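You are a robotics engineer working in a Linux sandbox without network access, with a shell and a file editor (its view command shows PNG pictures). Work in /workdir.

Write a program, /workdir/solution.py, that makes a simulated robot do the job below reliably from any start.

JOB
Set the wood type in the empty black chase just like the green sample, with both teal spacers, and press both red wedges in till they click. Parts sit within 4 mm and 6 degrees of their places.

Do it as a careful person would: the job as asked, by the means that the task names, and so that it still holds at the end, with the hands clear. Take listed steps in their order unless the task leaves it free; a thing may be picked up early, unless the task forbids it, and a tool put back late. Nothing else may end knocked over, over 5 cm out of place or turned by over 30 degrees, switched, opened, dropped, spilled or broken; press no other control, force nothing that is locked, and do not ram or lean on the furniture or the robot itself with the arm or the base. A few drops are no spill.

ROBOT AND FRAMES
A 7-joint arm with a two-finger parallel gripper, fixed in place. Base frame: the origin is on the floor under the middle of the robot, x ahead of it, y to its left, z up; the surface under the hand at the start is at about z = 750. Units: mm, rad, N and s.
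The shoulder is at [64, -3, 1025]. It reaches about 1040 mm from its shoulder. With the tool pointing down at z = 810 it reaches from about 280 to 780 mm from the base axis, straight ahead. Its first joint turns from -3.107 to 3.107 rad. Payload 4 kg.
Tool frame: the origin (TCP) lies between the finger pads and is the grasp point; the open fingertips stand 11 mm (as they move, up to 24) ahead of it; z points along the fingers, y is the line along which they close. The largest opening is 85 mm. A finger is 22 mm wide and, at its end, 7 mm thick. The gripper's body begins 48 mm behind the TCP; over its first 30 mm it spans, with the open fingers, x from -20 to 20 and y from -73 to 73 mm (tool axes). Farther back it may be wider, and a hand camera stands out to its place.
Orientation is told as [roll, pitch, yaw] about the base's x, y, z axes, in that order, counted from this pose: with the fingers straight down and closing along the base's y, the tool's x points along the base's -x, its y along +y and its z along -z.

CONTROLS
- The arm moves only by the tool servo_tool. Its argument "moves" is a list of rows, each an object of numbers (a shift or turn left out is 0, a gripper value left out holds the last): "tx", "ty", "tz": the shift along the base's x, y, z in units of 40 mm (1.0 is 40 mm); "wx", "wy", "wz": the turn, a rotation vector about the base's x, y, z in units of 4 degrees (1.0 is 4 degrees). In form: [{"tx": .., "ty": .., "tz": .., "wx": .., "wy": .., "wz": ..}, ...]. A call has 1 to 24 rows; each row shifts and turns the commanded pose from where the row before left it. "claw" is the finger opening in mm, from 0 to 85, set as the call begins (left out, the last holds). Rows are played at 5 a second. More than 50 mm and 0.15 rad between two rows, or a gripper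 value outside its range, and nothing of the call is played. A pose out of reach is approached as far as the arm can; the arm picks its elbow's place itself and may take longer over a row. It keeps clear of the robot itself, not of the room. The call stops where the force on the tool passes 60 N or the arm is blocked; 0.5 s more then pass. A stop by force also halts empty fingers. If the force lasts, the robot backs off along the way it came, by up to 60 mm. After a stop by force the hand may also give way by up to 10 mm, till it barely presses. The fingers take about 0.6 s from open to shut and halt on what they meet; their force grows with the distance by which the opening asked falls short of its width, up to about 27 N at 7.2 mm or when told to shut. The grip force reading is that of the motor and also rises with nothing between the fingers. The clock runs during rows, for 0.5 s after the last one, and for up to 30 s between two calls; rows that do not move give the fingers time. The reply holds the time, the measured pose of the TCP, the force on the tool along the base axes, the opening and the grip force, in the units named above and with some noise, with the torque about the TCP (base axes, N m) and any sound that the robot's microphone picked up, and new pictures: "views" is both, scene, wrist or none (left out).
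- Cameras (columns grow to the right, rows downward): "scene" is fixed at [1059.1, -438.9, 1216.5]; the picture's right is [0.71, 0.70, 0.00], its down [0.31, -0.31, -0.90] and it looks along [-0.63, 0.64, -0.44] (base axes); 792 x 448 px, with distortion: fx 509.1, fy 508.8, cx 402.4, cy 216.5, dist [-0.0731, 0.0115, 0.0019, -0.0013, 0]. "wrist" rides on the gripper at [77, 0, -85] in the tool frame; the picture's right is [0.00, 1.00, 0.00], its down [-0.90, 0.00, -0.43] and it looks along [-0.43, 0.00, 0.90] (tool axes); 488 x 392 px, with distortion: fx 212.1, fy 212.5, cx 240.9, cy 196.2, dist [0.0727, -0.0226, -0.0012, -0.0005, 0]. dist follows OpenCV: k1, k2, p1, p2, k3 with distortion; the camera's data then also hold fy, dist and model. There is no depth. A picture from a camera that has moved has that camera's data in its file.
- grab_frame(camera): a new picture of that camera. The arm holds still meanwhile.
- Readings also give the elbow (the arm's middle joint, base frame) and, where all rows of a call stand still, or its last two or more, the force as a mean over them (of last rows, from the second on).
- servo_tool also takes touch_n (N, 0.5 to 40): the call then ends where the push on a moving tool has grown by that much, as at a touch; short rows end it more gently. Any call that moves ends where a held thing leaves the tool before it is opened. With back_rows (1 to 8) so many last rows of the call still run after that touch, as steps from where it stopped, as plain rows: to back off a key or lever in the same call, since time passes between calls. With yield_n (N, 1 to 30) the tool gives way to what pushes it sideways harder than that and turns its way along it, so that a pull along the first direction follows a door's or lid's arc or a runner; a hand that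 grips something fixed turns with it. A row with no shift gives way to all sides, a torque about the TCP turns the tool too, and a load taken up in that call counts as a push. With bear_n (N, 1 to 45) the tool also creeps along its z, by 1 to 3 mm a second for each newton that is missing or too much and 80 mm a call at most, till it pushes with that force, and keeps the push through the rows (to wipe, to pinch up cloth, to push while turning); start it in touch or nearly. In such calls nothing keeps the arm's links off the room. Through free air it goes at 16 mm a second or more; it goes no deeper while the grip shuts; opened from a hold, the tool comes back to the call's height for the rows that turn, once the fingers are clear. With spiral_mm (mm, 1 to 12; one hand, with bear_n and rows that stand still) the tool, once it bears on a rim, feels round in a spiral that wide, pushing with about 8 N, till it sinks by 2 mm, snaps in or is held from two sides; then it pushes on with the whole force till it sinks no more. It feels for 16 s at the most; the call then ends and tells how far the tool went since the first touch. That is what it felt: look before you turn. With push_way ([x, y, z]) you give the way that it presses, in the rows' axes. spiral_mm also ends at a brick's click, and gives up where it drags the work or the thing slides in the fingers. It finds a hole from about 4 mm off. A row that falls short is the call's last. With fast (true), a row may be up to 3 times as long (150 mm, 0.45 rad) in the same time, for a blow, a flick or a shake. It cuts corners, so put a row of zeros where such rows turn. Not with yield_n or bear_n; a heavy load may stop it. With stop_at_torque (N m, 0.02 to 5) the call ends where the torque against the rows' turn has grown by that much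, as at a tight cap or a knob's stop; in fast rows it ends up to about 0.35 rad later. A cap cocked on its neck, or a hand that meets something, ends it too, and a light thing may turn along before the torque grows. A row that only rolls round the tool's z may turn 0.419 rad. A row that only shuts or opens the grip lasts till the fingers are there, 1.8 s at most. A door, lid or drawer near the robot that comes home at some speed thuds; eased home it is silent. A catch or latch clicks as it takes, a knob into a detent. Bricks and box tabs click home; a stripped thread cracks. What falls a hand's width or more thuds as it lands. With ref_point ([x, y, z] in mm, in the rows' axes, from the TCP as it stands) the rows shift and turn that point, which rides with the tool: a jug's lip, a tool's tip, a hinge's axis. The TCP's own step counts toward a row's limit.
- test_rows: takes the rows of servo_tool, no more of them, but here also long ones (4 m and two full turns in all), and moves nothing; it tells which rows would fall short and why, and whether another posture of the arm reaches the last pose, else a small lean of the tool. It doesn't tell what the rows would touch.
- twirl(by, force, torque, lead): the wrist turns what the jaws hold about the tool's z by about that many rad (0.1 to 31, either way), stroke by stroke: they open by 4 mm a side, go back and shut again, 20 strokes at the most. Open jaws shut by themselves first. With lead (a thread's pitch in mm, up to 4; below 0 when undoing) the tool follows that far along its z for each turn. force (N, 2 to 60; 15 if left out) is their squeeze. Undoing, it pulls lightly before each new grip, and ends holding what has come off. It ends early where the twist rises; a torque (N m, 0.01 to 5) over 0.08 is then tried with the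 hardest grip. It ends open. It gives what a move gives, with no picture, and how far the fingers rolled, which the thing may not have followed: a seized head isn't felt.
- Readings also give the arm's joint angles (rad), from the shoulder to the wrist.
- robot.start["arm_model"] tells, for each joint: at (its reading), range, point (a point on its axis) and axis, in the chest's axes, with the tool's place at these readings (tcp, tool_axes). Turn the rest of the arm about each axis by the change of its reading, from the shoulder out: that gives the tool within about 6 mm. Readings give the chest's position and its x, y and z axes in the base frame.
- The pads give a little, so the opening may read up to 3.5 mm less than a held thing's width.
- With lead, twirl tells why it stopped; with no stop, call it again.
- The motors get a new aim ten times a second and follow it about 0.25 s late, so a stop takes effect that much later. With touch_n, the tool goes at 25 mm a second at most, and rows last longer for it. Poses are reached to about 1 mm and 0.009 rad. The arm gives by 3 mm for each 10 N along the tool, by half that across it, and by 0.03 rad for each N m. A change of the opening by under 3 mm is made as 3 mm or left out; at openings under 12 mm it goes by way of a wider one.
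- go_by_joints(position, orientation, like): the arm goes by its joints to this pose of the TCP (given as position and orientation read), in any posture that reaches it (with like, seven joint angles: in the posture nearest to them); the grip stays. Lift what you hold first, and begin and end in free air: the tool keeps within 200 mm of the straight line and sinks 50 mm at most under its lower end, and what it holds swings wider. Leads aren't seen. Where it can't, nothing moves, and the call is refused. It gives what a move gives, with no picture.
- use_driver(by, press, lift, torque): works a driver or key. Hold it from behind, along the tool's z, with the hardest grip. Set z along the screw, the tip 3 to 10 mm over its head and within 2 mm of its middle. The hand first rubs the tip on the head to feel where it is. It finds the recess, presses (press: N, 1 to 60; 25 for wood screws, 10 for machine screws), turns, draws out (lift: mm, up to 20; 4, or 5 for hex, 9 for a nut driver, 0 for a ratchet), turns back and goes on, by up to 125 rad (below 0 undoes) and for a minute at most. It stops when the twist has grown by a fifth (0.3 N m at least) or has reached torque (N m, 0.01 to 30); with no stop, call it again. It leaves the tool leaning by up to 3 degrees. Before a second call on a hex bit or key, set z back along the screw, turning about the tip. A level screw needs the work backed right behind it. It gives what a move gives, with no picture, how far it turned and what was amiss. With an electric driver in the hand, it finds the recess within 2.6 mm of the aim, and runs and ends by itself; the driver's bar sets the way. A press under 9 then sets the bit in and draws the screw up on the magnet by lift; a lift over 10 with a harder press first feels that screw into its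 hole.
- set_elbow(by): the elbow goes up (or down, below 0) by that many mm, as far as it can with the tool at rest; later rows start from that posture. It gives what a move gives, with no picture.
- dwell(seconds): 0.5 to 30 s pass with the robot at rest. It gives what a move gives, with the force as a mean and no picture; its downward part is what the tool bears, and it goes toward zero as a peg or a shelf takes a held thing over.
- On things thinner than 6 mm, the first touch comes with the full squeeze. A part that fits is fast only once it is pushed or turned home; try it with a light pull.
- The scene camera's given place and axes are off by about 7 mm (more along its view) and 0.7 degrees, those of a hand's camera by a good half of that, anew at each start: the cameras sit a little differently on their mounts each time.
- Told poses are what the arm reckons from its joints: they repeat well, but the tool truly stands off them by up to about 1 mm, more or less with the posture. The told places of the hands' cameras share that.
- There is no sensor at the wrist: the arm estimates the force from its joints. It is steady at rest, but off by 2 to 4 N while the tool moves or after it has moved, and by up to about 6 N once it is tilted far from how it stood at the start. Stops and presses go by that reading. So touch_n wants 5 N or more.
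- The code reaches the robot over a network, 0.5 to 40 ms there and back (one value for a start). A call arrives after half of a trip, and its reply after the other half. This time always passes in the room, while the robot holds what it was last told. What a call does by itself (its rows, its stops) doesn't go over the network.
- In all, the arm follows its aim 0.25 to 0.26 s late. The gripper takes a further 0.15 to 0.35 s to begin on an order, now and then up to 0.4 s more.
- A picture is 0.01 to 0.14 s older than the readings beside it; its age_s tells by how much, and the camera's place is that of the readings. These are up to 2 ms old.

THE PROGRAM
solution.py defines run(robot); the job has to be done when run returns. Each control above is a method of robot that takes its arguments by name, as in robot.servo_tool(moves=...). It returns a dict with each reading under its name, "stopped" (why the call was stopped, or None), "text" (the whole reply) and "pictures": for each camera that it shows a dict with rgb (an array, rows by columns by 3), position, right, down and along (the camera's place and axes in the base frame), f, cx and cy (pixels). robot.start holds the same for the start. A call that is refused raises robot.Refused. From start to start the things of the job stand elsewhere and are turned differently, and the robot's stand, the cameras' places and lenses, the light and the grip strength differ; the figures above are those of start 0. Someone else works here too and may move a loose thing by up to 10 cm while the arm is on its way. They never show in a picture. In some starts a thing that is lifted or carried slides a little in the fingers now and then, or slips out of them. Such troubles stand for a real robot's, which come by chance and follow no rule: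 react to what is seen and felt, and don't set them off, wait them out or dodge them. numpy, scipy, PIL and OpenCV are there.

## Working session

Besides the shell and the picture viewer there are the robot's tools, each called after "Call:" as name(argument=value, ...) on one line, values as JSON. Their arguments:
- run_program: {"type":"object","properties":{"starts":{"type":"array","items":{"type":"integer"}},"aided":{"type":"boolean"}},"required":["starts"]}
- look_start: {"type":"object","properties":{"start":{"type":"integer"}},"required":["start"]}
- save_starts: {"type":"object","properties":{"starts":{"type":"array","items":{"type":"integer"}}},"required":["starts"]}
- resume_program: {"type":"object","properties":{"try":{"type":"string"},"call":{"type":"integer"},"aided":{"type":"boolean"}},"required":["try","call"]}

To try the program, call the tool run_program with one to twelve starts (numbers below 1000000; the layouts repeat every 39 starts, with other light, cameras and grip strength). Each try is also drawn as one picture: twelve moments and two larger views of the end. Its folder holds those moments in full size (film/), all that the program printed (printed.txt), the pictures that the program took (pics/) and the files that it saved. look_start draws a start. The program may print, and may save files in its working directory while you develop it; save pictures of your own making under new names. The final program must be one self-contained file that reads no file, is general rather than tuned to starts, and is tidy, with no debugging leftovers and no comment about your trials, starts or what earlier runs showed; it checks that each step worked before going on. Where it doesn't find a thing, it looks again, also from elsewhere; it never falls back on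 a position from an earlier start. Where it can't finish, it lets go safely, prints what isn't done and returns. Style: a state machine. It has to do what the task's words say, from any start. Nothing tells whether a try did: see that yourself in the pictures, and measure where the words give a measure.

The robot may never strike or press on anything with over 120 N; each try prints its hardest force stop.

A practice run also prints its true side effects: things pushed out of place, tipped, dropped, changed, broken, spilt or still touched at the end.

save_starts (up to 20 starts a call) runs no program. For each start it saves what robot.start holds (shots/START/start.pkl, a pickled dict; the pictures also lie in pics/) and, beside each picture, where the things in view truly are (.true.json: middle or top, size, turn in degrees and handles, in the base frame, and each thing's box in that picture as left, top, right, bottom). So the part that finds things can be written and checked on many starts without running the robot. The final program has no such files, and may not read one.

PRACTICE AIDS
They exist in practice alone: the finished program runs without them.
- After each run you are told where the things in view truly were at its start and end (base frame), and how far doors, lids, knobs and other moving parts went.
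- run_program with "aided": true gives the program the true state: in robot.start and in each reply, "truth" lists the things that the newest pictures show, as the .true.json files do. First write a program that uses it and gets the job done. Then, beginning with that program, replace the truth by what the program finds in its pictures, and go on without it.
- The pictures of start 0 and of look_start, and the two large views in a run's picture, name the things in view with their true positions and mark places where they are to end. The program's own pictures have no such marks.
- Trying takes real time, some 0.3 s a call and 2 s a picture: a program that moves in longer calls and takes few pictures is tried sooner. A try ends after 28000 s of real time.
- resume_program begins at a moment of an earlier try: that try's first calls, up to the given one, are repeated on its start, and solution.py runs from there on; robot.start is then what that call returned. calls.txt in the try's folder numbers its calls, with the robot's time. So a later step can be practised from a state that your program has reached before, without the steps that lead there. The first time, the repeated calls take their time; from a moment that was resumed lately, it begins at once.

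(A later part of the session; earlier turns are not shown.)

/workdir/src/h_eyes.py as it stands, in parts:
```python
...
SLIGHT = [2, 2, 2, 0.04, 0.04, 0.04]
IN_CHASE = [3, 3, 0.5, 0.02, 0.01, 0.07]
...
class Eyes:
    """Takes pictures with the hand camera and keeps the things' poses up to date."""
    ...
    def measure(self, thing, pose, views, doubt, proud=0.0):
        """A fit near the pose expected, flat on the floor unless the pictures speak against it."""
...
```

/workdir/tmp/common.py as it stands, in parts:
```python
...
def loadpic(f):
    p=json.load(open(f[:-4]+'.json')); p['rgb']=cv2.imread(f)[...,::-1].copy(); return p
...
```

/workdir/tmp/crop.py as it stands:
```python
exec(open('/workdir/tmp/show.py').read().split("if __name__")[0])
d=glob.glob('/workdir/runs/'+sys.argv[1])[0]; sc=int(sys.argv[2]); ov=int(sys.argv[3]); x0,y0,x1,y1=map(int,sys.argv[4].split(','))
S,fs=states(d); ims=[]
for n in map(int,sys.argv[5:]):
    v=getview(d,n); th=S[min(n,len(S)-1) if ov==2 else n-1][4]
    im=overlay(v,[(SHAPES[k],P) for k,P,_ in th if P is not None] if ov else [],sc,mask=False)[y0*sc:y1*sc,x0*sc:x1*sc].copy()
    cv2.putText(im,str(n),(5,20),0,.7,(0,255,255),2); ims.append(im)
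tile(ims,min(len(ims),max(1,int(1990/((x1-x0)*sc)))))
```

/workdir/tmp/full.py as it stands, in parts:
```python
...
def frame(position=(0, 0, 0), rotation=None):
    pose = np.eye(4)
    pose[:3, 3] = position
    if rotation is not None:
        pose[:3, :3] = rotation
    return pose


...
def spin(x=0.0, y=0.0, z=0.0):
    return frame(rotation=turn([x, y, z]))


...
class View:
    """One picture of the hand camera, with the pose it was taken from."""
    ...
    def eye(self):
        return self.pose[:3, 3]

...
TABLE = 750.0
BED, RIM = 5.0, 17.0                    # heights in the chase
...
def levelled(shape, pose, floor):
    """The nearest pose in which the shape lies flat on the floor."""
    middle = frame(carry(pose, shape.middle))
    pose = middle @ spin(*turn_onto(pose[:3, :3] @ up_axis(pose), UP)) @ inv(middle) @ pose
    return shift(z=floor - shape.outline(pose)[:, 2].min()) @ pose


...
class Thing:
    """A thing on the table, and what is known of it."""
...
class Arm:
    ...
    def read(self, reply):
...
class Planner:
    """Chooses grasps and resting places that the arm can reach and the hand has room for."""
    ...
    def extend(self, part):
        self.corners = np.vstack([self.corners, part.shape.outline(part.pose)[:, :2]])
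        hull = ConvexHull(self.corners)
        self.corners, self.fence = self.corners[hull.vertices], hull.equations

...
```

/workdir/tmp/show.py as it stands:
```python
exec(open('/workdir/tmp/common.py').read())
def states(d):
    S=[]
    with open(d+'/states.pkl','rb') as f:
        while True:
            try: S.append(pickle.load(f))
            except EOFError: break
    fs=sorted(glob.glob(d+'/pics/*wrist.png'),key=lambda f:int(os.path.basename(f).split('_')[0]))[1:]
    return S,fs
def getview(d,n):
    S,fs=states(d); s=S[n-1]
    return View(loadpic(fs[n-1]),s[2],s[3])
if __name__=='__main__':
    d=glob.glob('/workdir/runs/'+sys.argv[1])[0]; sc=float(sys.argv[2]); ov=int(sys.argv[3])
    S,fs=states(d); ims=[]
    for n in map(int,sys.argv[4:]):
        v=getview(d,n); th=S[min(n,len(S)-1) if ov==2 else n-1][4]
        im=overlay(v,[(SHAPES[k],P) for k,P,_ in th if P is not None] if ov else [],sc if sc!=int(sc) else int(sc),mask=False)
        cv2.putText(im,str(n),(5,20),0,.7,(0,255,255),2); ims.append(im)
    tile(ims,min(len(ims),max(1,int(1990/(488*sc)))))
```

Call:
run_program(starts=[135,136,137,138,139,140,141,142])

```text
start 135: the program ran to its end; ended at 865 s after 385 calls; force stops 0; side effects: none; picture: runs/025_start135/film.png
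truly, at the start (base frame, mm): black chase middle [534.0, 131.0, 758.0], turned -163.0 degrees; letter d block middle [412.0, 236.0, 762.0], turned 69.0 degrees; letter g block middle [169.0, 414.0, 762.0], turned -104.0 degrees; letter s block middle [339.0, 177.0, 762.0], turned -18.0 degrees; letter a block middle [426.0, 446.0, 763.0], turned 80.0 degrees; letter n block middle [285.0, 338.0, 762.0], turned 15.0 degrees; letter e block middle [475.0, 268.0, 762.0], turned 122.0 degrees; letter r block middle [245.0, 432.0, 762.0], turned -137.0 degrees; spacing block middle [716.0, -118.0, 760.0], turned -16.0 degrees; spacing stick middle [631.0, -134.0, 760.0], turned -52.0 degrees; red wedge middle [671.0, -35.0, 756.0], turned 15.0 degrees; red wedge middle [714.0, 104.0, 756.0], turned -41.0 degrees
truly, at the end (base frame, mm): black chase middle [534.0, 131.0, 758.0], turned -163.0 degrees; letter d block middle [554.0, 122.0, 767.0], turned -163.0 degrees; letter g block middle [471.0, 98.0, 767.0], turned -163.0 degrees; letter s block middle [627.0, 144.0, 767.0], turned -163.0 degrees; letter a block middle [500.0, 106.0, 767.0], turned -163.0 degrees; letter n block middle [602.0, 137.0, 767.0], turned -163.0 degrees; letter e block middle [577.0, 129.0, 767.0], turned -163.0 degrees; letter r block middle [528.0, 115.0, 767.0], turned -163.0 degrees; spacing block middle [447.0, 91.0, 765.0], turned 17.0 degrees; spacing stick middle [530.0, 144.0, 765.0], turned 17.0 degrees; red wedge middle [473.0, 142.0, 767.0], turned -164.0 degrees; red wedge middle [579.0, 174.0, 767.0], turned -163.0 degrees; wooden paste brush middle [577.0, 369.0, 758.0], turned -44.0 degrees; red flat brush middle [741.0, 221.0, 758.0], turned -42.0 degrees; grey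 cover board middle [688.0, 392.0, 754.0], turned -43.0 degrees; paste dish middle [579.0, 482.0, 762.0], turned -46.0 degrees
carry: forced drop
carry: forced drop
Done.

start 136: the program ran to its end; ended at 1386 s after 573 calls; force stops 0; side effects: none; picture: runs/025_start136/film.png
truly, at the start (base frame, mm): black chase middle [675.0, 264.0, 758.0], turned -42.0 degrees; letter d block middle [399.0, 511.0, 762.0], turned 64.0 degrees; letter g block middle [424.0, 439.0, 762.0], turned -53.0 degrees; letter s block middle [504.0, 545.0, 763.0], turned -81.0 degrees; letter a block middle [497.0, 325.0, 762.0], turned 178.0 degrees; letter n block middle [372.0, 595.0, 762.0], turned 52.0 degrees; letter e block middle [392.0, 349.0, 762.0], turned 120.0 degrees; letter r block middle [558.0, 389.0, 762.0], turned -18.0 degrees; spacing block middle [839.0, -42.0, 760.0], turned 165.0 degrees; spacing stick middle [618.0, 151.0, 760.0], turned -45.0 degrees; red wedge middle [800.0, 123.0, 756.0], turned 23.0 degrees; red wedge middle [750.0, 86.0, 756.0], turned -155.0 degrees; blue glued book block middle [207.0, 646.0, 786.0], turned 48.0 degrees; rust glued book block middle [205.0, 643.0, 762.0], turned 45.0 degrees; rubber stamp middle [361.0, 707.0, 789.0], turned -45.0 degrees
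truly, at the end (base frame, mm): black chase middle [675.0, 264.0, 758.0], turned -42.0 degrees; letter d block middle [672.0, 286.0, 767.0], turned -42.0 degrees; letter g block middle [737.0, 228.0, 767.0], turned -42.0 degrees; letter s block middle [614.0, 337.0, 767.0], turned -42.0 degrees; letter a block middle [714.0, 249.0, 767.0], turned -42.0 degrees; letter n block middle [635.0, 319.0, 767.0], turned -42.0 degrees; letter e block middle [654.0, 302.0, 767.0], turned -42.0 degrees; letter r block middle [692.0, 268.0, 767.0], turned -42.0 degrees; spacing block middle [754.0, 213.0, 765.0], turned 138.0 degrees; spacing stick middle [665.0, 254.0, 765.0], turned 138.0 degrees; red wedge middle [615.0, 280.0, 767.0], turned -41.0 degrees; red wedge middle [698.0, 207.0, 767.0], turned 139.0 degrees; red flat brush middle [830.0, 321.0, 758.0], turned -41.0 degrees; wooden paste brush middle [664.0, 467.0, 758.0], turned -43.0 degrees; cream cover board middle [894.0, 381.0, 754.0], turned -42.0 degrees; grey cover board middle [774.0, 491.0, 754.0], turned -42.0 degrees
truly, parts that move: right table drawer slides from 0 (shut) to 320 (open) mm: 0 at the start, 0 to 0 on the way, 0 at the end; left table drawer slides from 0 (shut) to 320 (open) mm: 0 at the start, 0 to 0 on the way, 0 at the end
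carry: the S did not come up (stopped in row 5: the held thing left the tool; the commanded pose is now the measured one)
carry: forced drop
carry: forced drop
carry: forced drop
carry: the arm did not get there (stopped in row 4: the held thing left the tool; the commanded pose is now the measured one)
carry: the wedge did not come up (stopped in row 5: the held thing left the tool; the commanded pose is now the measured one)
carry: the arm did not get there (stopped in row 5: the held thing left the tool; the commanded pose is now the measured one)
Done.

start 137: the program ran to its end; ended at 1146 s after 487 calls; force stops 0; side effects: none; picture: runs/025_start137/film.png
truly, at the start (base frame, mm): black chase middle [644.0, 152.0, 758.0], turned -50.0 degrees; letter d block middle [513.0, 342.0, 762.0], turned -47.0 degrees; letter g block middle [499.0, 420.0, 762.0], turned -137.0 degrees; letter s block middle [458.0, 252.0, 762.0], turned 72.0 degrees; letter a block middle [229.0, 424.0, 762.0], turned -32.0 degrees; letter n block middle [359.0, 235.0, 762.0], turned -129.0 degrees; letter e block middle [334.0, 304.0, 762.0], turned -35.0 degrees; letter r block middle [432.0, 205.0, 762.0], turned 37.0 degrees; spacing block middle [772.0, 36.0, 760.0], turned 35.0 degrees; spacing stick middle [566.0, 74.0, 760.0], turned 131.0 degrees; red wedge middle [836.0, 93.0, 756.0], turned -9.0 degrees; red wedge middle [710.0, -70.0, 756.0], turned -98.0 degrees
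truly, at the end (base frame, mm): black chase middle [644.0, 152.0, 758.0], turned -50.0 degrees; letter d block middle [644.0, 173.0, 767.0], turned -50.0 degrees; letter g block middle [700.0, 107.0, 767.0], turned -50.0 degrees; letter s block middle [594.0, 232.0, 767.0], turned -50.0 degrees; letter a block middle [680.0, 131.0, 767.0], turned -50.0 degrees; letter n block middle [612.0, 211.0, 767.0], turned -50.0 degrees; letter e block middle [628.0, 192.0, 767.0], turned -50.0 degrees; letter r block middle [661.0, 153.0, 767.0], turned -50.0 degrees; spacing block middle [715.0, 89.0, 765.0], turned -50.0 degrees; spacing stick middle [633.0, 143.0, 765.0], turned -50.0 degrees; red wedge middle [587.0, 176.0, 767.0], turned 131.0 degrees; red wedge middle [658.0, 92.0, 767.0], turned -50.0 degrees; red flat brush middle [760.0, 251.0, 758.0], turned -41.0 degrees; wooden paste brush middle [594.0, 396.0, 758.0], turned -43.0 degrees; cream cover board middle [824.0, 311.0, 754.0], turned -42.0 degrees; green sample chase middle [903.0, -108.0, 776.0], turned -45.0 degrees
truly, parts that move: right table drawer slides from 0 (shut) to 320 (open) mm: 0 at the start, 0 to 0 on the way, 0 at the end
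carry: forced drop
carry: forced drop
carry: forced drop
carry: forced drop
Done.

start 138: the program ran to its end; ended at 1059 s after 452 calls; force stops 0; side effects: none; picture: runs/025_start138/film.png
truly, at the start (base frame, mm): black chase middle [583.0, 226.0, 758.0], turned 142.0 degrees; letter d block middle [266.0, 393.0, 762.0], turned 97.0 degrees; letter g block middle [415.0, 147.0, 762.0], turned -126.0 degrees; letter s block middle [212.0, 541.0, 762.0], turned -81.0 degrees; letter a block middle [384.0, 350.0, 762.0], turned -42.0 degrees; letter n block middle [391.0, 437.0, 762.0], turned -110.0 degrees; letter e block middle [329.0, 479.0, 762.0], turned -13.0 degrees; letter r block middle [325.0, 300.0, 762.0], turned 141.0 degrees; spacing block middle [459.0, 330.0, 760.0], turned -20.0 degrees; spacing stick middle [569.0, 47.0, 760.0], turned 133.0 degrees; red wedge middle [462.0, 181.0, 756.0], turned -50.0 degrees; red wedge middle [730.0, 103.0, 756.0], turned 45.0 degrees; wooden paste brush middle [558.0, 431.0, 758.0], turned -43.0 degrees; red flat brush middle [724.0, 286.0, 758.0], turned -41.0 degrees
truly, at the end (base frame, mm): black chase middle [583.0, 226.0, 758.0], turned 142.0 degrees; letter d block middle [587.0, 205.0, 767.0], turned 142.0 degrees; letter g block middle [519.0, 257.0, 767.0], turned 142.0 degrees; letter s block middle [648.0, 158.0, 767.0], turned 142.0 degrees; letter a block middle [543.0, 239.0, 767.0], turned 142.0 degrees; letter n block middle [627.0, 174.0, 767.0], turned 142.0 degrees; letter e block middle [606.0, 190.0, 767.0], turned 142.0 degrees; letter r block middle [566.0, 221.0, 767.0], turned 142.0 degrees; spacing block middle [499.0, 273.0, 765.0],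 turned -38.0 degrees; spacing stick middle [592.0, 237.0, 765.0], turned -38.0 degrees; red wedge middle [556.0, 282.0, 767.0], turned -38.0 degrees; red wedge middle [643.0, 215.0, 767.0], turned -38.0 degrees; wooden paste brush middle [558.0, 431.0, 758.0], turned -43.0 degrees; red flat brush middle [724.0, 286.0, 758.0], turned -41.0 degrees; grey cover board middle [668.0, 456.0, 754.0], turned -42.0 degrees; cream cover board middle [788.0, 346.0, 754.0], turned -42.0 degrees
carry: forced drop
carry: forced drop
carry: forced drop
carry: forced drop
Done.

start 139: the program ran to its end; ended at 1490 s after 608 calls; force stops 0; side effects: none; picture: runs/025_start139/film.png
truly, at the start (base frame, mm): black chase middle [483.0, 216.0, 758.0], turned 166.0 degrees; letter d block middle [234.0, 389.0, 762.0], turned -121.0 degrees; letter g block middle [299.0, 279.0, 762.0], turned -36.0 degrees; letter s block middle [347.0, 519.0, 762.0], turned -166.0 degrees; letter a block middle [400.0, 415.0, 762.0], turned -63.0 degrees; letter n block middle [184.0, 482.0, 762.0], turned 150.0 degrees; letter e block middle [310.0, 415.0, 762.0], turned -178.0 degrees; letter r block middle [131.0, 451.0, 762.0], turned -114.0 degrees; spacing block middle [564.0, 324.0, 760.0], turned 37.0 degrees; spacing stick middle [650.0, -24.0, 760.0], turned 127.0 degrees; red wedge middle [701.0, 115.0, 756.0], turned -100.0 degrees; red wedge middle [762.0, 151.0, 756.0], turned 141.0 degrees
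truly, at the end (base frame, mm): black chase middle [483.0, 216.0, 758.0], turned 166.0 degrees; letter d block middle [495.0, 198.0, 767.0], turned 166.0 degrees; letter g block middle [411.0, 219.0, 767.0], turned 166.0 degrees; letter s block middle [570.0, 179.0, 767.0], turned 166.0 degrees; letter a block middle [441.0, 212.0, 767.0], turned 166.0 degrees; letter n block middle [543.0, 186.0, 767.0], turned 166.0 degrees; letter e block middle [518.0, 192.0, 767.0], turned 166.0 degrees; letter r block middle [469.0, 205.0, 767.0], turned 166.0 degrees; spacing block middle [388.0, 225.0, 765.0], turned -14.0 degrees; spacing stick middle [486.0, 229.0, 765.0], turned -14.0 degrees; red wedge middle [543.0, 229.0, 767.0], turned -14.0 degrees; red wedge middle [436.0, 256.0, 767.0], turned -14.0 degrees; wooden paste brush middle [558.0, 431.0, 758.0], turned -43.0 degrees; left table drawer middle [373.0, 444.0, 658.0], slid to 0.0 (shut 0.0, open 320.0); red flat brush middle [724.0, 286.0, 758.0], turned -41.0 degrees; grey cover board middle [668.0, 456.0, 754.0], turned -42.0 degrees
truly, parts that move: right table drawer slides from 0 (shut) to 320 (open) mm: 0 at the start, 0 to 0 on the way, 0 at the end; left table drawer slides from 0 (shut) to 320 (open) mm: 0 at the start, 0 to 0 on the way, 0 at the end
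carry: forced drop
carry: forced drop
carry: forced drop
grip: the jaws did not get the R
carry: forced drop
carry: forced drop
carry: forced drop
carry: forced drop
Done.

start 140: the program ran to its end; ended at 1293 s after 565 calls; force stops 0; side effects: none; picture: runs/025_start140/film.png
truly, at the start (base frame, mm): black chase middle [600.0, 69.0, 758.0], turned -45.0 degrees; letter d block middle [541.0, 326.0, 762.0], turned -59.0 degrees; letter g block middle [426.0, 435.0, 762.0], turned 155.0 degrees; letter s block middle [490.0, 377.0, 762.0], turned 134.0 degrees; letter a block middle [388.0, 232.0, 762.0], turned 139.0 degrees; letter n block middle [313.0, 354.0, 762.0], turned 77.0 degrees; letter e block middle [501.0, 252.0, 762.0], turned 32.0 degrees; letter r block middle [728.0, 195.0, 762.0], turned 102.0 degrees; spacing block middle [629.0, 222.0, 760.0], turned -60.0 degrees; spacing stick middle [625.0, -70.0, 760.0], turned 132.0 degrees; red wedge middle [773.0, -91.0, 756.0], turned -140.0 degrees; red wedge middle [799.0, -31.0, 756.0], turned -152.0 degrees; wooden paste brush middle [664.0, 325.0, 758.0], turned -43.0 degrees; bone folder middle [537.0, 467.0, 756.0], turned -37.0 degrees; paste dish middle [665.0, 439.0, 762.0], turned -45.0 degrees; left table drawer middle [479.0, 338.0, 658.0], slid to 0.0 (shut 0.0, open 320.0)
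truly, at the end (base frame, mm): black chase middle [600.0, 69.0, 758.0], turned -45.0 degrees; letter d block middle [598.0, 90.0, 767.0], turned -45.0 degrees; letter g block middle [659.0, 29.0, 767.0], turned -45.0 degrees; letter s block middle [544.0, 145.0, 767.0], turned -45.0 degrees; letter a block middle [638.0, 51.0, 767.0], turned -45.0 degrees; letter n block middle [563.0, 126.0, 767.0], turned -45.0 degrees; letter e block middle [581.0, 108.0, 767.0], turned -45.0 degrees; letter r block middle [617.0, 72.0, 767.0], turned -45.0 degrees; spacing block middle [677.0, 12.0, 764.0], turned 143.0 degrees; spacing stick middle [590.0, 59.0, 765.0], turned -45.0 degrees; red wedge middle [619.0, 10.0, 767.0], turned -45.0 degrees; red wedge middle [541.0, 88.0, 767.0], turned -45.0 degrees; wooden paste brush middle [664.0, 325.0, 758.0], turned -43.0 degrees; red flat brush middle [830.0, 180.0, 758.0], turned -41.0 degrees; left table drawer middle [479.0, 338.0, 658.0], slid to 0.0 (shut 0.0, open 320.0); grey cover board middle [774.0, 350.0, 754.0], turned -42.0 degrees
truly, parts that move: left table drawer slides from 0 (shut) to 320 (open) mm: 0 at the start, 0 to 0 on the way, 0 at the end; right table drawer slides from 0 (shut) to 320 (open) mm: 0 at the start, 0 to 0 on the way, 0 at the end; journal front cover turns from 90 (shut) to 0 (open) degrees: 88.7 at the start, 88.7 to 88.7 on the way, 88.7 at the end; cream journal page turns from 89 (shut) to 5 (open) degrees: 88.9 at the start, 88.9 to 88.9 on the way, 88.9 at the end; lilac journal page turns from 89 (shut) to 7 (open) degrees: 89.2 at the start, 89.2 to 89.2 on the way, 89.2 at the end
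carry: forced drop
carry: forced drop
carry: forced drop
insert: the block met something on its way in
insert: the block met something on its way in
carry: forced drop
Done.

start 141: the program ran to its end; ended at 1334 s after 552 calls; force stops 0; side effects: none; picture: runs/025_start141/film.png
truly, at the start (base frame, mm): black chase middle [654.0, 235.0, 758.0], turned -47.0 degrees; letter d block middle [416.0, 501.0, 762.0], turned 28.0 degrees; letter g block middle [352.0, 400.0, 762.0], turned 121.0 degrees; letter s block middle [478.0, 199.0, 762.0], turned -178.0 degrees; letter a block middle [344.0, 295.0, 762.0], turned -115.0 degrees; letter n block middle [308.0, 552.0, 762.0], turned -84.0 degrees; letter e block middle [447.0, 339.0, 762.0], turned -9.0 degrees; letter r block middle [491.0, 383.0, 762.0], turned -152.0 degrees; spacing block middle [835.0, 115.0, 760.0], turned -94.0 degrees; spacing stick middle [555.0, 61.0, 760.0], turned -56.0 degrees; red wedge middle [618.0, 113.0, 756.0], turned -28.0 degrees; red wedge middle [701.0, 18.0, 756.0], turned 163.0 degrees
truly, at the end (base frame, mm): black chase middle [654.0, 235.0, 758.0], turned -47.0 degrees; letter d block middle [654.0, 256.0, 767.0], turned -47.0 degrees; letter g block middle [713.0, 193.0, 767.0], turned -47.0 degrees; letter s block middle [601.0, 313.0, 767.0], turned -47.0 degrees; letter a block middle [692.0, 216.0, 767.0], turned -47.0 degrees; letter n block middle [619.0, 293.0, 767.0], turned -47.0 degrees; letter e block middle [637.0, 274.0, 767.0], turned -47.0 degrees; letter r block middle [672.0, 237.0, 767.0], turned -47.0 degrees; spacing block middle [729.0, 175.0, 765.0], turned -47.0 degrees; spacing stick middle [644.0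, 226.0, 765.0], turned -47.0 degrees; red wedge middle [596.0, 256.0, 767.0], turned -47.0 degrees; red wedge middle [671.0, 176.0, 767.0], turned 133.0 degrees; red flat brush middle [795.0, 286.0, 758.0], turned -41.0 degrees; wooden paste brush middle [629.0, 431.0, 758.0], turned -43.0 degrees; cream cover board middle [859.0, 346.0, 754.0], turned -42.0 degrees; grey cover board middle [739.0, 456.0, 754.0], turned -42.0 degrees
truly, parts that move: right table drawer slides from 0 (shut) to 320 (open) mm: 0 at the start, 0 to 0 on the way, 0 at the end
carry: forced drop
carry: forced drop
carry: forced drop
carry: forced drop
Done.

start 142: the program ran to its end; ended at 1123 s after 479 calls; force stops 0; side effects: none; picture: runs/025_start142/film.png
truly, at the start (base frame, mm): black chase middle [472.0, 256.0, 758.0], turned 140.0 degrees; letter d block middle [228.0, 428.0, 762.0], turned 38.0 degrees; letter g block middle [365.0, 480.0, 763.0], turned 119.0 degrees; letter s block middle [265.0, 255.0, 762.0], turned 96.0 degrees; letter a block middle [388.0, 172.0, 762.0], turned -3.0 degrees; letter n block middle [119.0, 441.0, 762.0], turned 13.0 degrees; letter e block middle [322.0, 431.0, 762.0], turned -125.0 degrees; letter r block middle [314.0, 202.0, 762.0], turned -160.0 degrees; spacing block middle [772.0, 67.0, 760.0], turned 24.0 degrees; spacing stick middle [615.0, -84.0, 760.0], turned -67.0 degrees; red wedge middle [596.0, 118.0, 756.0], turned -156.0 degrees; red wedge middle [627.0, 40.0, 756.0], turned -97.0 degrees; wooden paste brush middle [523.0, 396.0, 758.0], turned -43.0 degrees; bone folder middle [395.0, 538.0, 756.0], turned -37.0 degrees; paste dish middle [523.0, 509.0, 762.0], turned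 -45.0 degrees; grey cover board middle [633.0, 421.0, 754.0], turned -42.0 degrees
truly, at the end (base frame, mm): black chase middle [472.0, 256.0, 758.0], turned 140.0 degrees; letter d block middle [475.0, 235.0, 767.0], turned 140.0 degrees; letter g block middle [409.0, 290.0, 767.0], turned 140.0 degrees; letter s block middle [534.0, 185.0, 767.0], turned 140.0 degrees; letter a block middle [433.0, 271.0, 767.0], turned 140.0 degrees; letter n block middle [514.0, 203.0, 767.0], turned 140.0 degrees; letter e block middle [494.0, 219.0, 767.0], turned 140.0 degrees; letter r block middle [455.0, 252.0, 767.0], turned 140.0 degrees; spacing block middle [391.0, 306.0, 765.0], turned -40.0 degrees; spacing stick middle [481.0, 267.0, 765.0], turned -40.0 degrees; red wedge middle [532.0, 242.0, 767.0], turned -40.0 degrees; red wedge middle [448.0, 313.0, 767.0], turned -40.0 degrees; wooden paste brush middle [523.0, 396.0, 758.0], turned -43.0 degrees; grey cover board middle [633.0, 421.0, 754.0], turned -42.0 degrees; paste dish middle [523.0, 509.0, 762.0], turned -45.0 degrees; red flat brush middle [689.0, 251.0, 758.0], turned -41.0 degrees
carry: forced drop
carry: forced drop
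carry: forced drop
carry: forced drop
Done.
```

```bash
cd /workdir && awk '/== locate block/{f=1} /== locate stick/{f=0} f' runs/025_start140/debug.txt | grep -v "^leg\|^measure [A-Z]\|^seat [A-Z]" | sed 's/ cpu.*//' | cut -c1-150 | head -150
```

```text
== locate block
snap 88
measure block 1 FREE sup 0.92 1.00 96 worst 0.99 col 1.00 d [-1.0 -1.2 -2.1 -3.3 1.4 0.1]
== plan_step block
plan 0.50 True 58.00 [-7.5 0.0 34.0 0.0 0.0 0.0] [676.2 13.8 755.5 0.0 -0.1 135.0]
== approach block
snap 89
measure block 2 flat sup 0.78 0.84 218 worst 0.91 col 1.00 d [0.1 0.9 1.9 3.3 -1.4 0.4]
== grip block
grip 42.10 [-0.7 0.0 -0.8 0.1 0.1 0.1] [-0.2 0.5 2.2]
== carry block
carry at 40.25 4.84
== inspect block
snap 90
in_hand block 0.81 0.63 134 [-1.4 0.5 2.6 0.0 -0.2 0.1]
chase 0.91 137 [0.7 -0.8 -0.1 -0.1 -0.1 0.0]
== insert block
drop 0
REPLY stopped in row 5: the force on the tool changed by as much as was asked; the commanded pose now lies on the row's line, as far along as the tool
TROUBLE the block met something on its way in 
== recover block
== carry block
carry at 25.86 4.05
== inspect block
snap 91
in_hand block 0.78 0.62 134 [0.3 -0.1 -0.1 -0.0 0.2 0.1]
chase 0.90 143 [0.3 -0.0 0.1 0.0 -0.0 0.1]
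== insert block
drop 0
REPLY stopped in row 5: the force on the tool changed by as much as was asked; the commanded pose now lies on the row's line, as far along as the tool
TROUBLE the block met something on its way in 
== recover block
== carry block
carry at 26.08 18.80
TROUBLE forced drop 
== recover block
snap 92
chase 0.93 375 [-0.9 -0.6 -0.5 0.2 0.0 0.1]
== seek block
snap 93
snap 94
snap 95
snap 96
chase 0.97 247 [0.7 0.4 -0.6 -0.0 -0.1 -0.0]
measure block 4 flat sup 0.00 0.00 0 worst 0.00 col 0.00 d [-0.0 -0.0 0.3 -0.1 0.1 -0.0]
seat block inf False
 hunt 0.55 worth 0.21 sup 0.88 looks 0.50 [512.4 204.2 758.5] [1.0 -0.0 0.0] 0.89 160.76
 hunt 0.49 worth 0.21 sup 0.88 looks 0.50 [512.4 204.2 758.5] [1.0 0.0 -0.0] 0.92 160.41
 hunt 0.47 worth 0.16 sup 0.71 looks 0.51 [512.4 205.4 758.5] [-0.0 -0.0 1.0] 2.92 95.47
 hunt 0.46 worth 0.21 sup 0.88 looks 0.50 [512.4 204.2 758.5] [1.0 0.0 -0.0] 1.00 162.61
 hunt 0.45 worth 0.13 sup 0.63 looks 0.52 [512.5 204.5 758.6] [-0.0 -0.0 1.0] 6.56 95.81
 hunt 0.44 worth 0.21 sup 0.89 looks 0.50 [512.4 204.1 758.4] [1.0 -0.0 0.0] 0.69 157.89
 hunt 0.42 worth 0.16 sup 0.72 looks 0.51 [512.4 205.4 758.5] [0.0 0.0 1.0] 2.95 -84.53
 hunt 0.42 worth 0.16 sup 0.71 looks 0.51 [512.5 205.4 758.5] [0.0 0.0 1.0] 2.98 -84.48
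 hunt 0.38 worth 0.16 sup 0.73 looks 0.51 [512.5 205.4 758.6] [-0.0 -0.0 1.0] 3.04 95.50
 hunt 0.36 worth 0.13 sup 0.62 looks 0.52 [512.5 204.5 758.6] [0.0 0.0 1.0] 6.43 -84.36
 hunt 0.36 worth 0.20 sup 0.88 looks 0.50 [512.4 204.2 758.5] [1.0 -0.0 0.0] 1.00 163.23
 hunt 0.36 worth 0.16 sup 0.71 looks 0.51 [512.4 205.4 758.5] [-0.0 -0.0 1.0] 2.92 95.49
measure block 4 flat sup 0.85 0.88 346 worst 0.00 col 1.00 d [0.3 0.1 -0.2 -0.1 -0.3 -0.6]
== survey block
snap 97
snap 98
snap 99
snap 100
snap 101
snap 102
snap 103
snap 104
snap 105
snap 106
snap 107
snap 108
snap 109
snap 110
snap 111
snap 112
snap 113
snap 114
snap 115
snap 116
== take_stock block
spot stick 0.87 [623.7 -68.9 761.6] 2.78
spot wedge 0.75 [799.2 -29.5 754.6] 1.33
spot wedge 0.75 [772.3 -90.7 755.8] 1.13
spot block 0.60 [510.8 206.1 759.8] 92.34
== choose block
== review block
snap 117
chase 0.86 314 [-0.4 0.1 0.4 -0.1 0.1 -0.0]
chase 0.86 314 [0.0 0.0 -0.0 -0.0 0.0 0.0]
== choose block
== locate block
snap 118
measure block 1 FREE sup 0.63 0.75 134 worst 0.74 col 1.00 d [-0.1 -0.9 -1.6 -0.2 -8.2 0.5]
== plan_step block
plan 0.40 True 58.00 [6.0 0.0 34.0 0.0 0.0 180.0] [675.9 12.9 754.8 0.1 -0.0 -44.9]
== approach block
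snap 119
measure block 2 FREE sup 0.57 0.69 268 worst 0.72 col 1.00 d [0.2 -1.0 2.2 -1.7 5.8 0.5]
== grip block
grip 42.10 [0.4 -0.7 -1.1 -0.1 -0.0 0.2] [1.5 1.0 4.1]
== carry block
carry at 39.40 5.29
== inspect block
snap 120
in_hand block 0.72 0.61 116 [-0.6 1.1 -0.0 0.4 -6.4 -0.6]
chase 0.89 142 [0.5 0.1 0.7 -0.0 -0.1 -0.0]
== insert block
drop 1.98
== verify block
snap 121
chase 0.93 150 [-0.4 -0.1 -1.0 0.0 0.1 -0.1]
measure block 1 flat sup 0.61 0.64 96 worst 0.62 col 1.00 d [1.1 -0.6 0.5 -0.0 -0.0 0.0]
seat block 1.34 [1.1 -0.6 0.5 -0.0 -0.0 0.0]
== choose block
== review block
snap 122
chase 0.87 274 [-0.1 -0.0 0.3 0.0 -0.0 0.1]
chase 0.88 274 [0.0 -0.0 0.0 0.0 0.0 0.0]
measure block 1 FREE sup 0.59 0.71 112 worst 0.73 col 1.00 d [0.6 -2.2 -0.1 -2.6 -2.2 -1.8]
seat block 2.92 [0.6 -2.2 -0.1 -2.6 -2.2 -1.8]
== choose block
```

```bash
cd /workdir && awk '/== locate block/{f=1} /== locate stick/{f=0} f' runs/025_start140/debug.txt | grep "^leg\|^seat [A-Z]\|^== insert" | cut -c1-190 | sed 's/stopped in row.*tool /STOP /' | head -50; grep "^seat [A-Z]" runs/025_start140/debug.txt | awk '/seat G/ && !n++ {print}'; grep -h "^seat block" -B1 runs/02[345]*/debug.txt | grep "^measure" | awk '$6>0 {print $6,$7,$10}' | sort -n | awk '{a[NR]=$0} END{print NR; for(i=1;i<=25;i++) print a[i]; print a[int(NR/2)]}' | tr '\n' ';'; python tmp/crop.py 025_start140 3 1 130,130,360,330 90 91 120 121
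```

```text
== insert block
leg [-2.6 3.0 14.5 0.4 -0.2 0.0] [-0.3 0.3 0.0] None [1.6 1.6 2.2]
leg [-0.1 2.2 14.9 -0.4 0.3 -0.1] [-0.1 0.0 -0.5] None [1.1 -0.2 0.9]
leg [-0.1 2.6 8.7 -0.2 0.2 0.0] [-0.8 0.2 -7.8] None [0.4 -1.0 1.9]
== insert block
leg [-2.8 2.6 14.6 -0.1 -0.1 -0.1] [-0.2 0.1 -0.1] None [0.3 0.5 3.5]
leg [-0.0 2.1 14.8 -0.1 -0.1 0.4] [0.1 -0.4 -0.3] None [1.0 -0.3 1.6]
leg [-0.2 2.3 9.1 0.1 -0.1 0.0] [-0.4 -0.3 -8.1] None [-0.4 1.6 3.7]
seat S 0.53 [0.1 -0.4 0.1 -0.1 -0.0 0.1]
seat N 0.47 [-0.2 -0.3 0.1 -0.1 -0.0 0.1]
seat E 0.69 [0.0 -0.3 0.1 -0.1 -0.0 1.1]
seat D 0.58 [-0.4 -0.2 -0.2 -0.2 -0.1 -0.1]
seat R 1.12 [-0.7 -0.3 0.1 -0.1 -0.0 -0.9]
seat A 0.70 [-0.4 -0.2 0.1 -0.1 -0.0 -0.5]
seat G 0.76 [0.1 -0.7 0.1 -0.1 -0.0 -0.0]
== insert block
leg [3.0 -2.8 14.2 0.2 -0.1 -0.0] [0.3 0.4 0.3] None [2.2 0.2 2.3]
leg [1.1 -3.0 14.3 0.2 -0.3 -0.0] [0.9 0.6 0.3] None [3.0 -2.4 2.0]
leg [1.9 -1.9 3.8 0.2 -0.1 0.0] [1.3 -0.5 -1.7] None [3.0 -2.3 3.4]
leg [1.2 -1.8 2.5 -0.5 -0.2 -0.1] [1.2 1.5 -0.4] None [2.7 -5.8 4.1]
seat S 0.46 [0.2 -0.3 0.1 -0.1 -0.0 -0.1]
seat N 0.34 [-0.2 -0.2 0.1 -0.1 -0.0 0.1]
seat E 0.58 [0.1 -0.3 0.1 -0.1 -0.0 0.9]
seat D 0.71 [-0.4 -0.5 0.1 -0.1 -0.0 -0.2]
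seat R 0.79 [-0.3 -0.1 -0.2 -0.2 -0.6 -0.5]
seat A 0.99 [-0.8 -0.3 0.1 -0.1 -0.0 -0.2]
seat G 1.65 [-0.8 -0.7 0.1 -0.1 -0.0 -1.3]
seat G 0.98 [0.5 -0.6 -0.5 -0.1 -0.0 0.1]
211;0.44 0.57 0.55;0.50 0.51 0.48;0.53 0.45 0.00;0.54 0.53 0.00;0.54 0.57 0.43;0.55 0.55 0.56;0.59 0.71 0.73;0.61 0.64 0.62;0.63 0.93 0.93;0.65 0.93 0.92;0.74 0.78 0.81;0.74 0.90 0.90;0.74 0.91 0.91;0.75 0.89 0.87;0.75 1.00 0.94;0.76 0.83 0.75;0.76 0.87 0.86;0.76 0.89 0.86;0.76 0.93 0.91;0.77 0.73 0.78;0.77 0.80 0.77;0.77 0.81 0.77;0.77 0.89 0.92;0.78 0.78 0.00;0.78 0.82 0.78;0.92 0.89 0.93;
```

View /workdir/tmp/a.png

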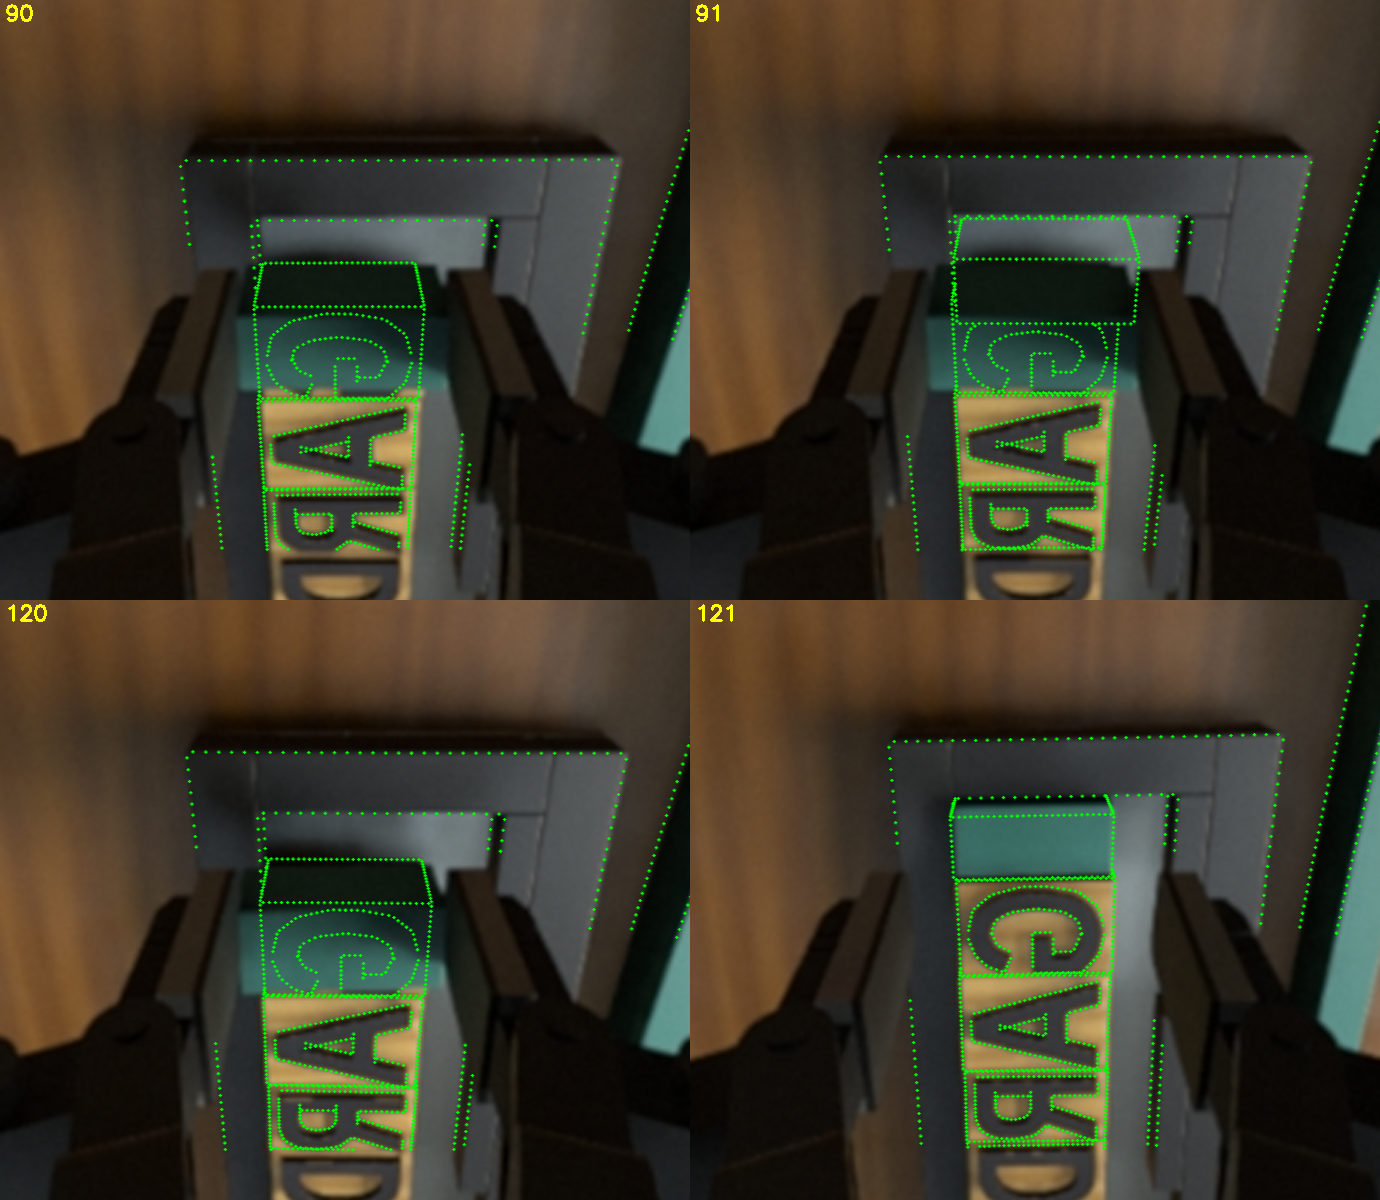

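```bash
cd /workdir && grep -h "^in_hand block" runs/02[2345]*/debug.txt | sed 's/[][]/ /g' | awk '{printf "%s/%s x%s z%s p%s; ", $3,$4,$6,$8,$10}'; echo; grep -l "block met something" runs/0[12]*/debug.txt; cat > tmp/roll.py <<'EOF'
exec(open('/workdir/tmp/show.py').read().split("if __name__")[0])
def dbg(*a): pass
for g in sys.argv[1:]:
  for d in sorted(glob.glob('/workdir/runs/'+g)):
    L=open(d+'/debug.txt').read().split('\n'); S,fs=states(d); n=0; res=[]; seats=0
    for i,l in enumerate(L):
        if l.startswith('snap'): n=int(l.split()[1])
        tab=l.startswith('== plan_step block'); seat=l.startswith('seat block') and 'inf' not in l
        if (tab or seat) and n<len(S):
            N=int([x for x in L[:i] if x.startswith('measure block')][-1].split()[2])
            views=[View(loadpic(fs[k-1]),S[k-1][2],S[k-1][3]) for k in range(n-N+1,n+1)]
            things=[]
            for kk,P,st in S[n][4]:
                t=Thing(kk); t.pose=P; t.seat=np.eye(4) if st else None; things.append(t)
            pl=Planner(None,things); eyes=Eyes(None,pl,things[0]); pl.extend(things[0])
            part=[t for t in things if t.kind=='block'][0]; m=frame(part.shape.middle)
            out=[]
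            for pose in (part.pose,part.pose@m@spin(y=np.pi/2)@inv(m)):
                pose=levelled(part.shape,pose,TABLE+BED*seat)
                f=eyes.measure(part,pose,views,IN_CHASE if seat else SLIGHT); out.append(f.support if f else 0)
            res.append('%s%d:%.2f/%.2f'%('T' if tab else 's',N,*out))
    print(d[-12:],' '.join(res))
EOF
(OMP_NUM_THREADS=1 python tmp/roll.py '025*' '023*11[0-5]' > tmp/r1.txt & OMP_NUM_THREADS=1 python tmp/roll.py '024*' > tmp/r2.txt; wait); cat tmp/r1.txt tmp/r2.txt
```

```text
0.95/0.79 x-0.9 z2.7 p0.4; 0.96/0.95 x0.4 z1.9 p-0.7; 0.94/0.99 x-0.1 z2.8 p-0.7; 0.77/0.56 x-0.1 z2.5 p0.0; 0.82/0.99 x0.3 z3.4 p-0.5; 0.99/0.87 x-3.1 z3.1 p-0.8; 0.93/0.92 x-1.9 z0.4 p-1.3; 0.93/0.95 x-2.4 z1.8 p-1.2; 0.91/0.90 x0.1 z-0.4 p0.0; 0.90/0.74 x-2.1 z2.7 p0.9; 0.93/0.96 x-1.5 z0.4 p-0.7; 0.98/0.84 x-1.6 z-0.1 p3.4; 0.94/0.96 x2.1 z1.1 p-0.5; 0.87/0.71 x-1.9 z1.5 p1.9; 0.93/0.94 x-0.2 z3.0 p-1.7; 0.96/0.93 x-3.4 z5.1 p-1.1; 0.98/0.96 x0.2 z-0.4 p0.9; 0.93/0.80 x1.3 z0.3 p-0.1; 0.90/0.93 x-1.3 z0.2 p-1.4; 0.98/0.93 x0.5 z0.9 p1.1; 0.97/0.91 x-2.6 z0.4 p0.0; 0.98/0.92 x-0.2 z0.2 p-0.9; 0.99/0.95 x1.2 z2.4 p1.6; 0.90/0.92 x-2.3 z0.4 p-0.7; 0.96/0.88 x1.2 z0.1 p-2.8; 0.98/0.98 x0.9 z1.1 p-0.7; 0.98/0.91 x0.6 z1.7 p-1.5; 0.93/0.75 x-0.5 z0.7 p0.1; 0.97/0.92 x-2.9 z2.0 p-0.0; 0.94/0.87 x-2.0 z1.2 p2.5; 0.96/0.94 x-1.6 z1.8 p0.3; 0.93/0.80 x-0.7 z2.9 p0.9; 0.98/0.91 x-0.3 z1.3 p-1.1; 0.93/0.88 x-0.6 z2.7 p0.6; 0.87/0.66 x-2.2 z2.6 p0.6; 0.96/0.95 x-0.5 z1.3 p-0.9; 0.87/0.97 x-1.1 z0.5 p-1.7; 0.97/0.92 x-1.0 z0.5 p-1.5; 0.87/0.78 x-1.7 z0.6 p0.9; 0.94/0.66 x0.9 z0.7 p-0.2; 0.89/0.63 x-2.5 z3.3 p1.5; 0.99/0.92 x0.5 z1.7 p-1.1; 0.96/0.71 x-0.6 z1.0 p1.2; 0.84/0.73 x-1.8 z5.7 p-0.2; 0.89/0.96 x-0.4 z0.9 p-1.8; 0.88/0.82 x0.3 z1.6 p-1.4; 0.90/0.94 x-1.1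 z0.4 p0.4; 0.81/0.63 x-1.4 z2.6 p-0.2; 0.78/0.62 x0.3 z-0.1 p0.2; 0.72/0.61 x-0.6 z-0.0 p-6.4; 0.87/0.82 x-0.4 z0.7 p0.0; 0.98/0.92 x0.3 z-0.1 p0.6; 0.93/0.95 x-2.2 z0.5 p-1.2; 0.90/0.78 x-0.8 z1.4 p1.1; 
runs/025_start140/debug.txt
025_start135 T1:0.98/0.77 s1:0.95/0.98 s1:0.91/0.84 s1:0.97/0.97 s1:0.98/0.99 s1:0.99/0.94
025_start136 T1:1.00/0.83 s4:0.92/0.93 s1:0.97/0.83 s1:0.93/0.96 s1:0.95/0.98 s1:0.94/0.96 s1:0.98/0.98 s1:0.95/0.96
025_start137 T1:0.99/0.76 T4:0.00/0.00 s1:1.00/1.00 s1:0.86/0.71 s1:0.91/0.96 s1:0.91/0.94 s1:0.84/0.91 s1:0.93/0.88
025_start138 T1:0.98/0.72 s1:0.96/0.96 s1:0.94/0.82 s1:0.91/0.96 s1:0.95/0.95 s1:0.94/0.96 s1:0.99/0.98 s1:0.95/0.94
025_start139 T1:1.00/0.74 s1:0.98/0.90 s1:0.90/0.96 s1:0.92/0.93 s1:0.88/1.00 s1:0.96/0.98 s1:0.92/0.93 s1:0.93/1.00 s1:0.96/0.99
025_start140 T1:1.00/0.64 T1:0.79/0.99 s1:0.62/0.87 s1:0.71/0.89 s1:0.91/0.97 s1:0.90/0.97 s1:0.92/1.00
025_start141 T1:0.93/0.71 T1:0.88/0.73 T4:0.00/0.00 T1:0.98/0.69 s1:0.96/1.00 s1:0.97/0.92 s1:0.99/1.00 s1:0.95/0.96 s1:0.92/0.96
025_start142 T1:0.98/0.88 s1:0.96/0.98 s1:0.90/1.00 s1:0.88/0.95 s1:0.91/0.98 s1:0.92/1.00 s1:0.92/0.92
023_start110 T1:1.00/0.78 s1:1.00/1.00 s1:0.90/0.84 s1:0.84/0.96 s1:0.78/1.00 s1:0.80/0.98
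023_start112 T1:1.00/0.83 s1:0.86/0.86 s1:0.92/0.80 s1:0.93/0.96 s1:0.91/0.96 s1:1.00/1.00
023_start114 T1:1.00/0.83 s1:0.96/0.98 s1:0.92/1.00 s1:0.96/1.00 s1:0.94/1.00 s1:0.93/0.98 s1:0.96/1.00
023_start115 T1:0.99/0.82 T1:0.95/0.73 s1:1.00/0.99 s1:0.81/0.92 s1:0.88/0.93 s1:0.92/0.93 s1:1.00/1.00 s1:0.89/0.92
024_start123 T1:0.98/0.75 s1:0.92/0.95 s1:0.88/0.00 s1:1.00/1.00 s1:1.00/1.00 s1:0.98/1.00
024_start124 T1:0.99/0.65 s1:0.89/1.00 s1:0.84/0.90 s1:0.87/0.90 s1:0.77/0.87 s1:0.79/0.87
024_start125 T1:0.99/0.85 s1:0.91/0.91 s1:0.88/0.76 s1:0.86/0.96 s1:0.89/0.96 s1:0.86/0.96
024_start126 T1:0.96/0.87 s1:1.00/1.00 s1:1.00/0.89 s1:0.93/0.96 s1:0.96/1.00 s1:0.98/0.98 s1:0.95/1.00
024_start127 T1:1.00/0.69 T4:0.93/0.68 s1:1.00/1.00 s1:0.98/0.85 s1:0.95/0.96 s1:0.96/0.97 s1:0.98/1.00
024_start128 T1:0.99/0.73 s1:0.97/0.91 s1:0.78/0.88 s1:0.84/0.95 s1:0.83/0.94 s1:0.84/0.91
024_start129 T1:0.89/0.81 s1:0.96/0.93 s1:0.97/0.96 s1:0.98/0.98 s1:0.91/0.96 s1:0.98/0.96 s1:0.95/0.98
024_start130 T1:0.96/0.81 s1:0.96/0.95 s1:0.89/0.81 s1:0.91/0.91 s1:0.93/0.96 s1:0.94/0.95 s1:0.81/0.93
024_start131 T1:0.99/0.85 s1:1.00/1.00 s1:0.94/0.84 s1:0.93/0.93 s1:0.96/1.00 s1:1.00/1.00
024_start132 T1:0.99/0.83 s1:0.98/0.99 s1:0.93/1.00 s1:0.92/0.98 s1:0.98/0.96 s1:1.00/1.00
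024_start133 T1:1.00/0.79 T1:0.85/0.67 s1:0.78/0.87 s1:0.93/0.69 s1:0.96/0.98 s1:1.00/1.00 s1:0.97/0.94 s1:0.95/0.93
024_start134 T1:0.96/0.70 s1:0.95/1.00 s1:0.89/0.89 s1:0.95/0.98 s1:0.94/0.96 s1:0.95/1.00
```

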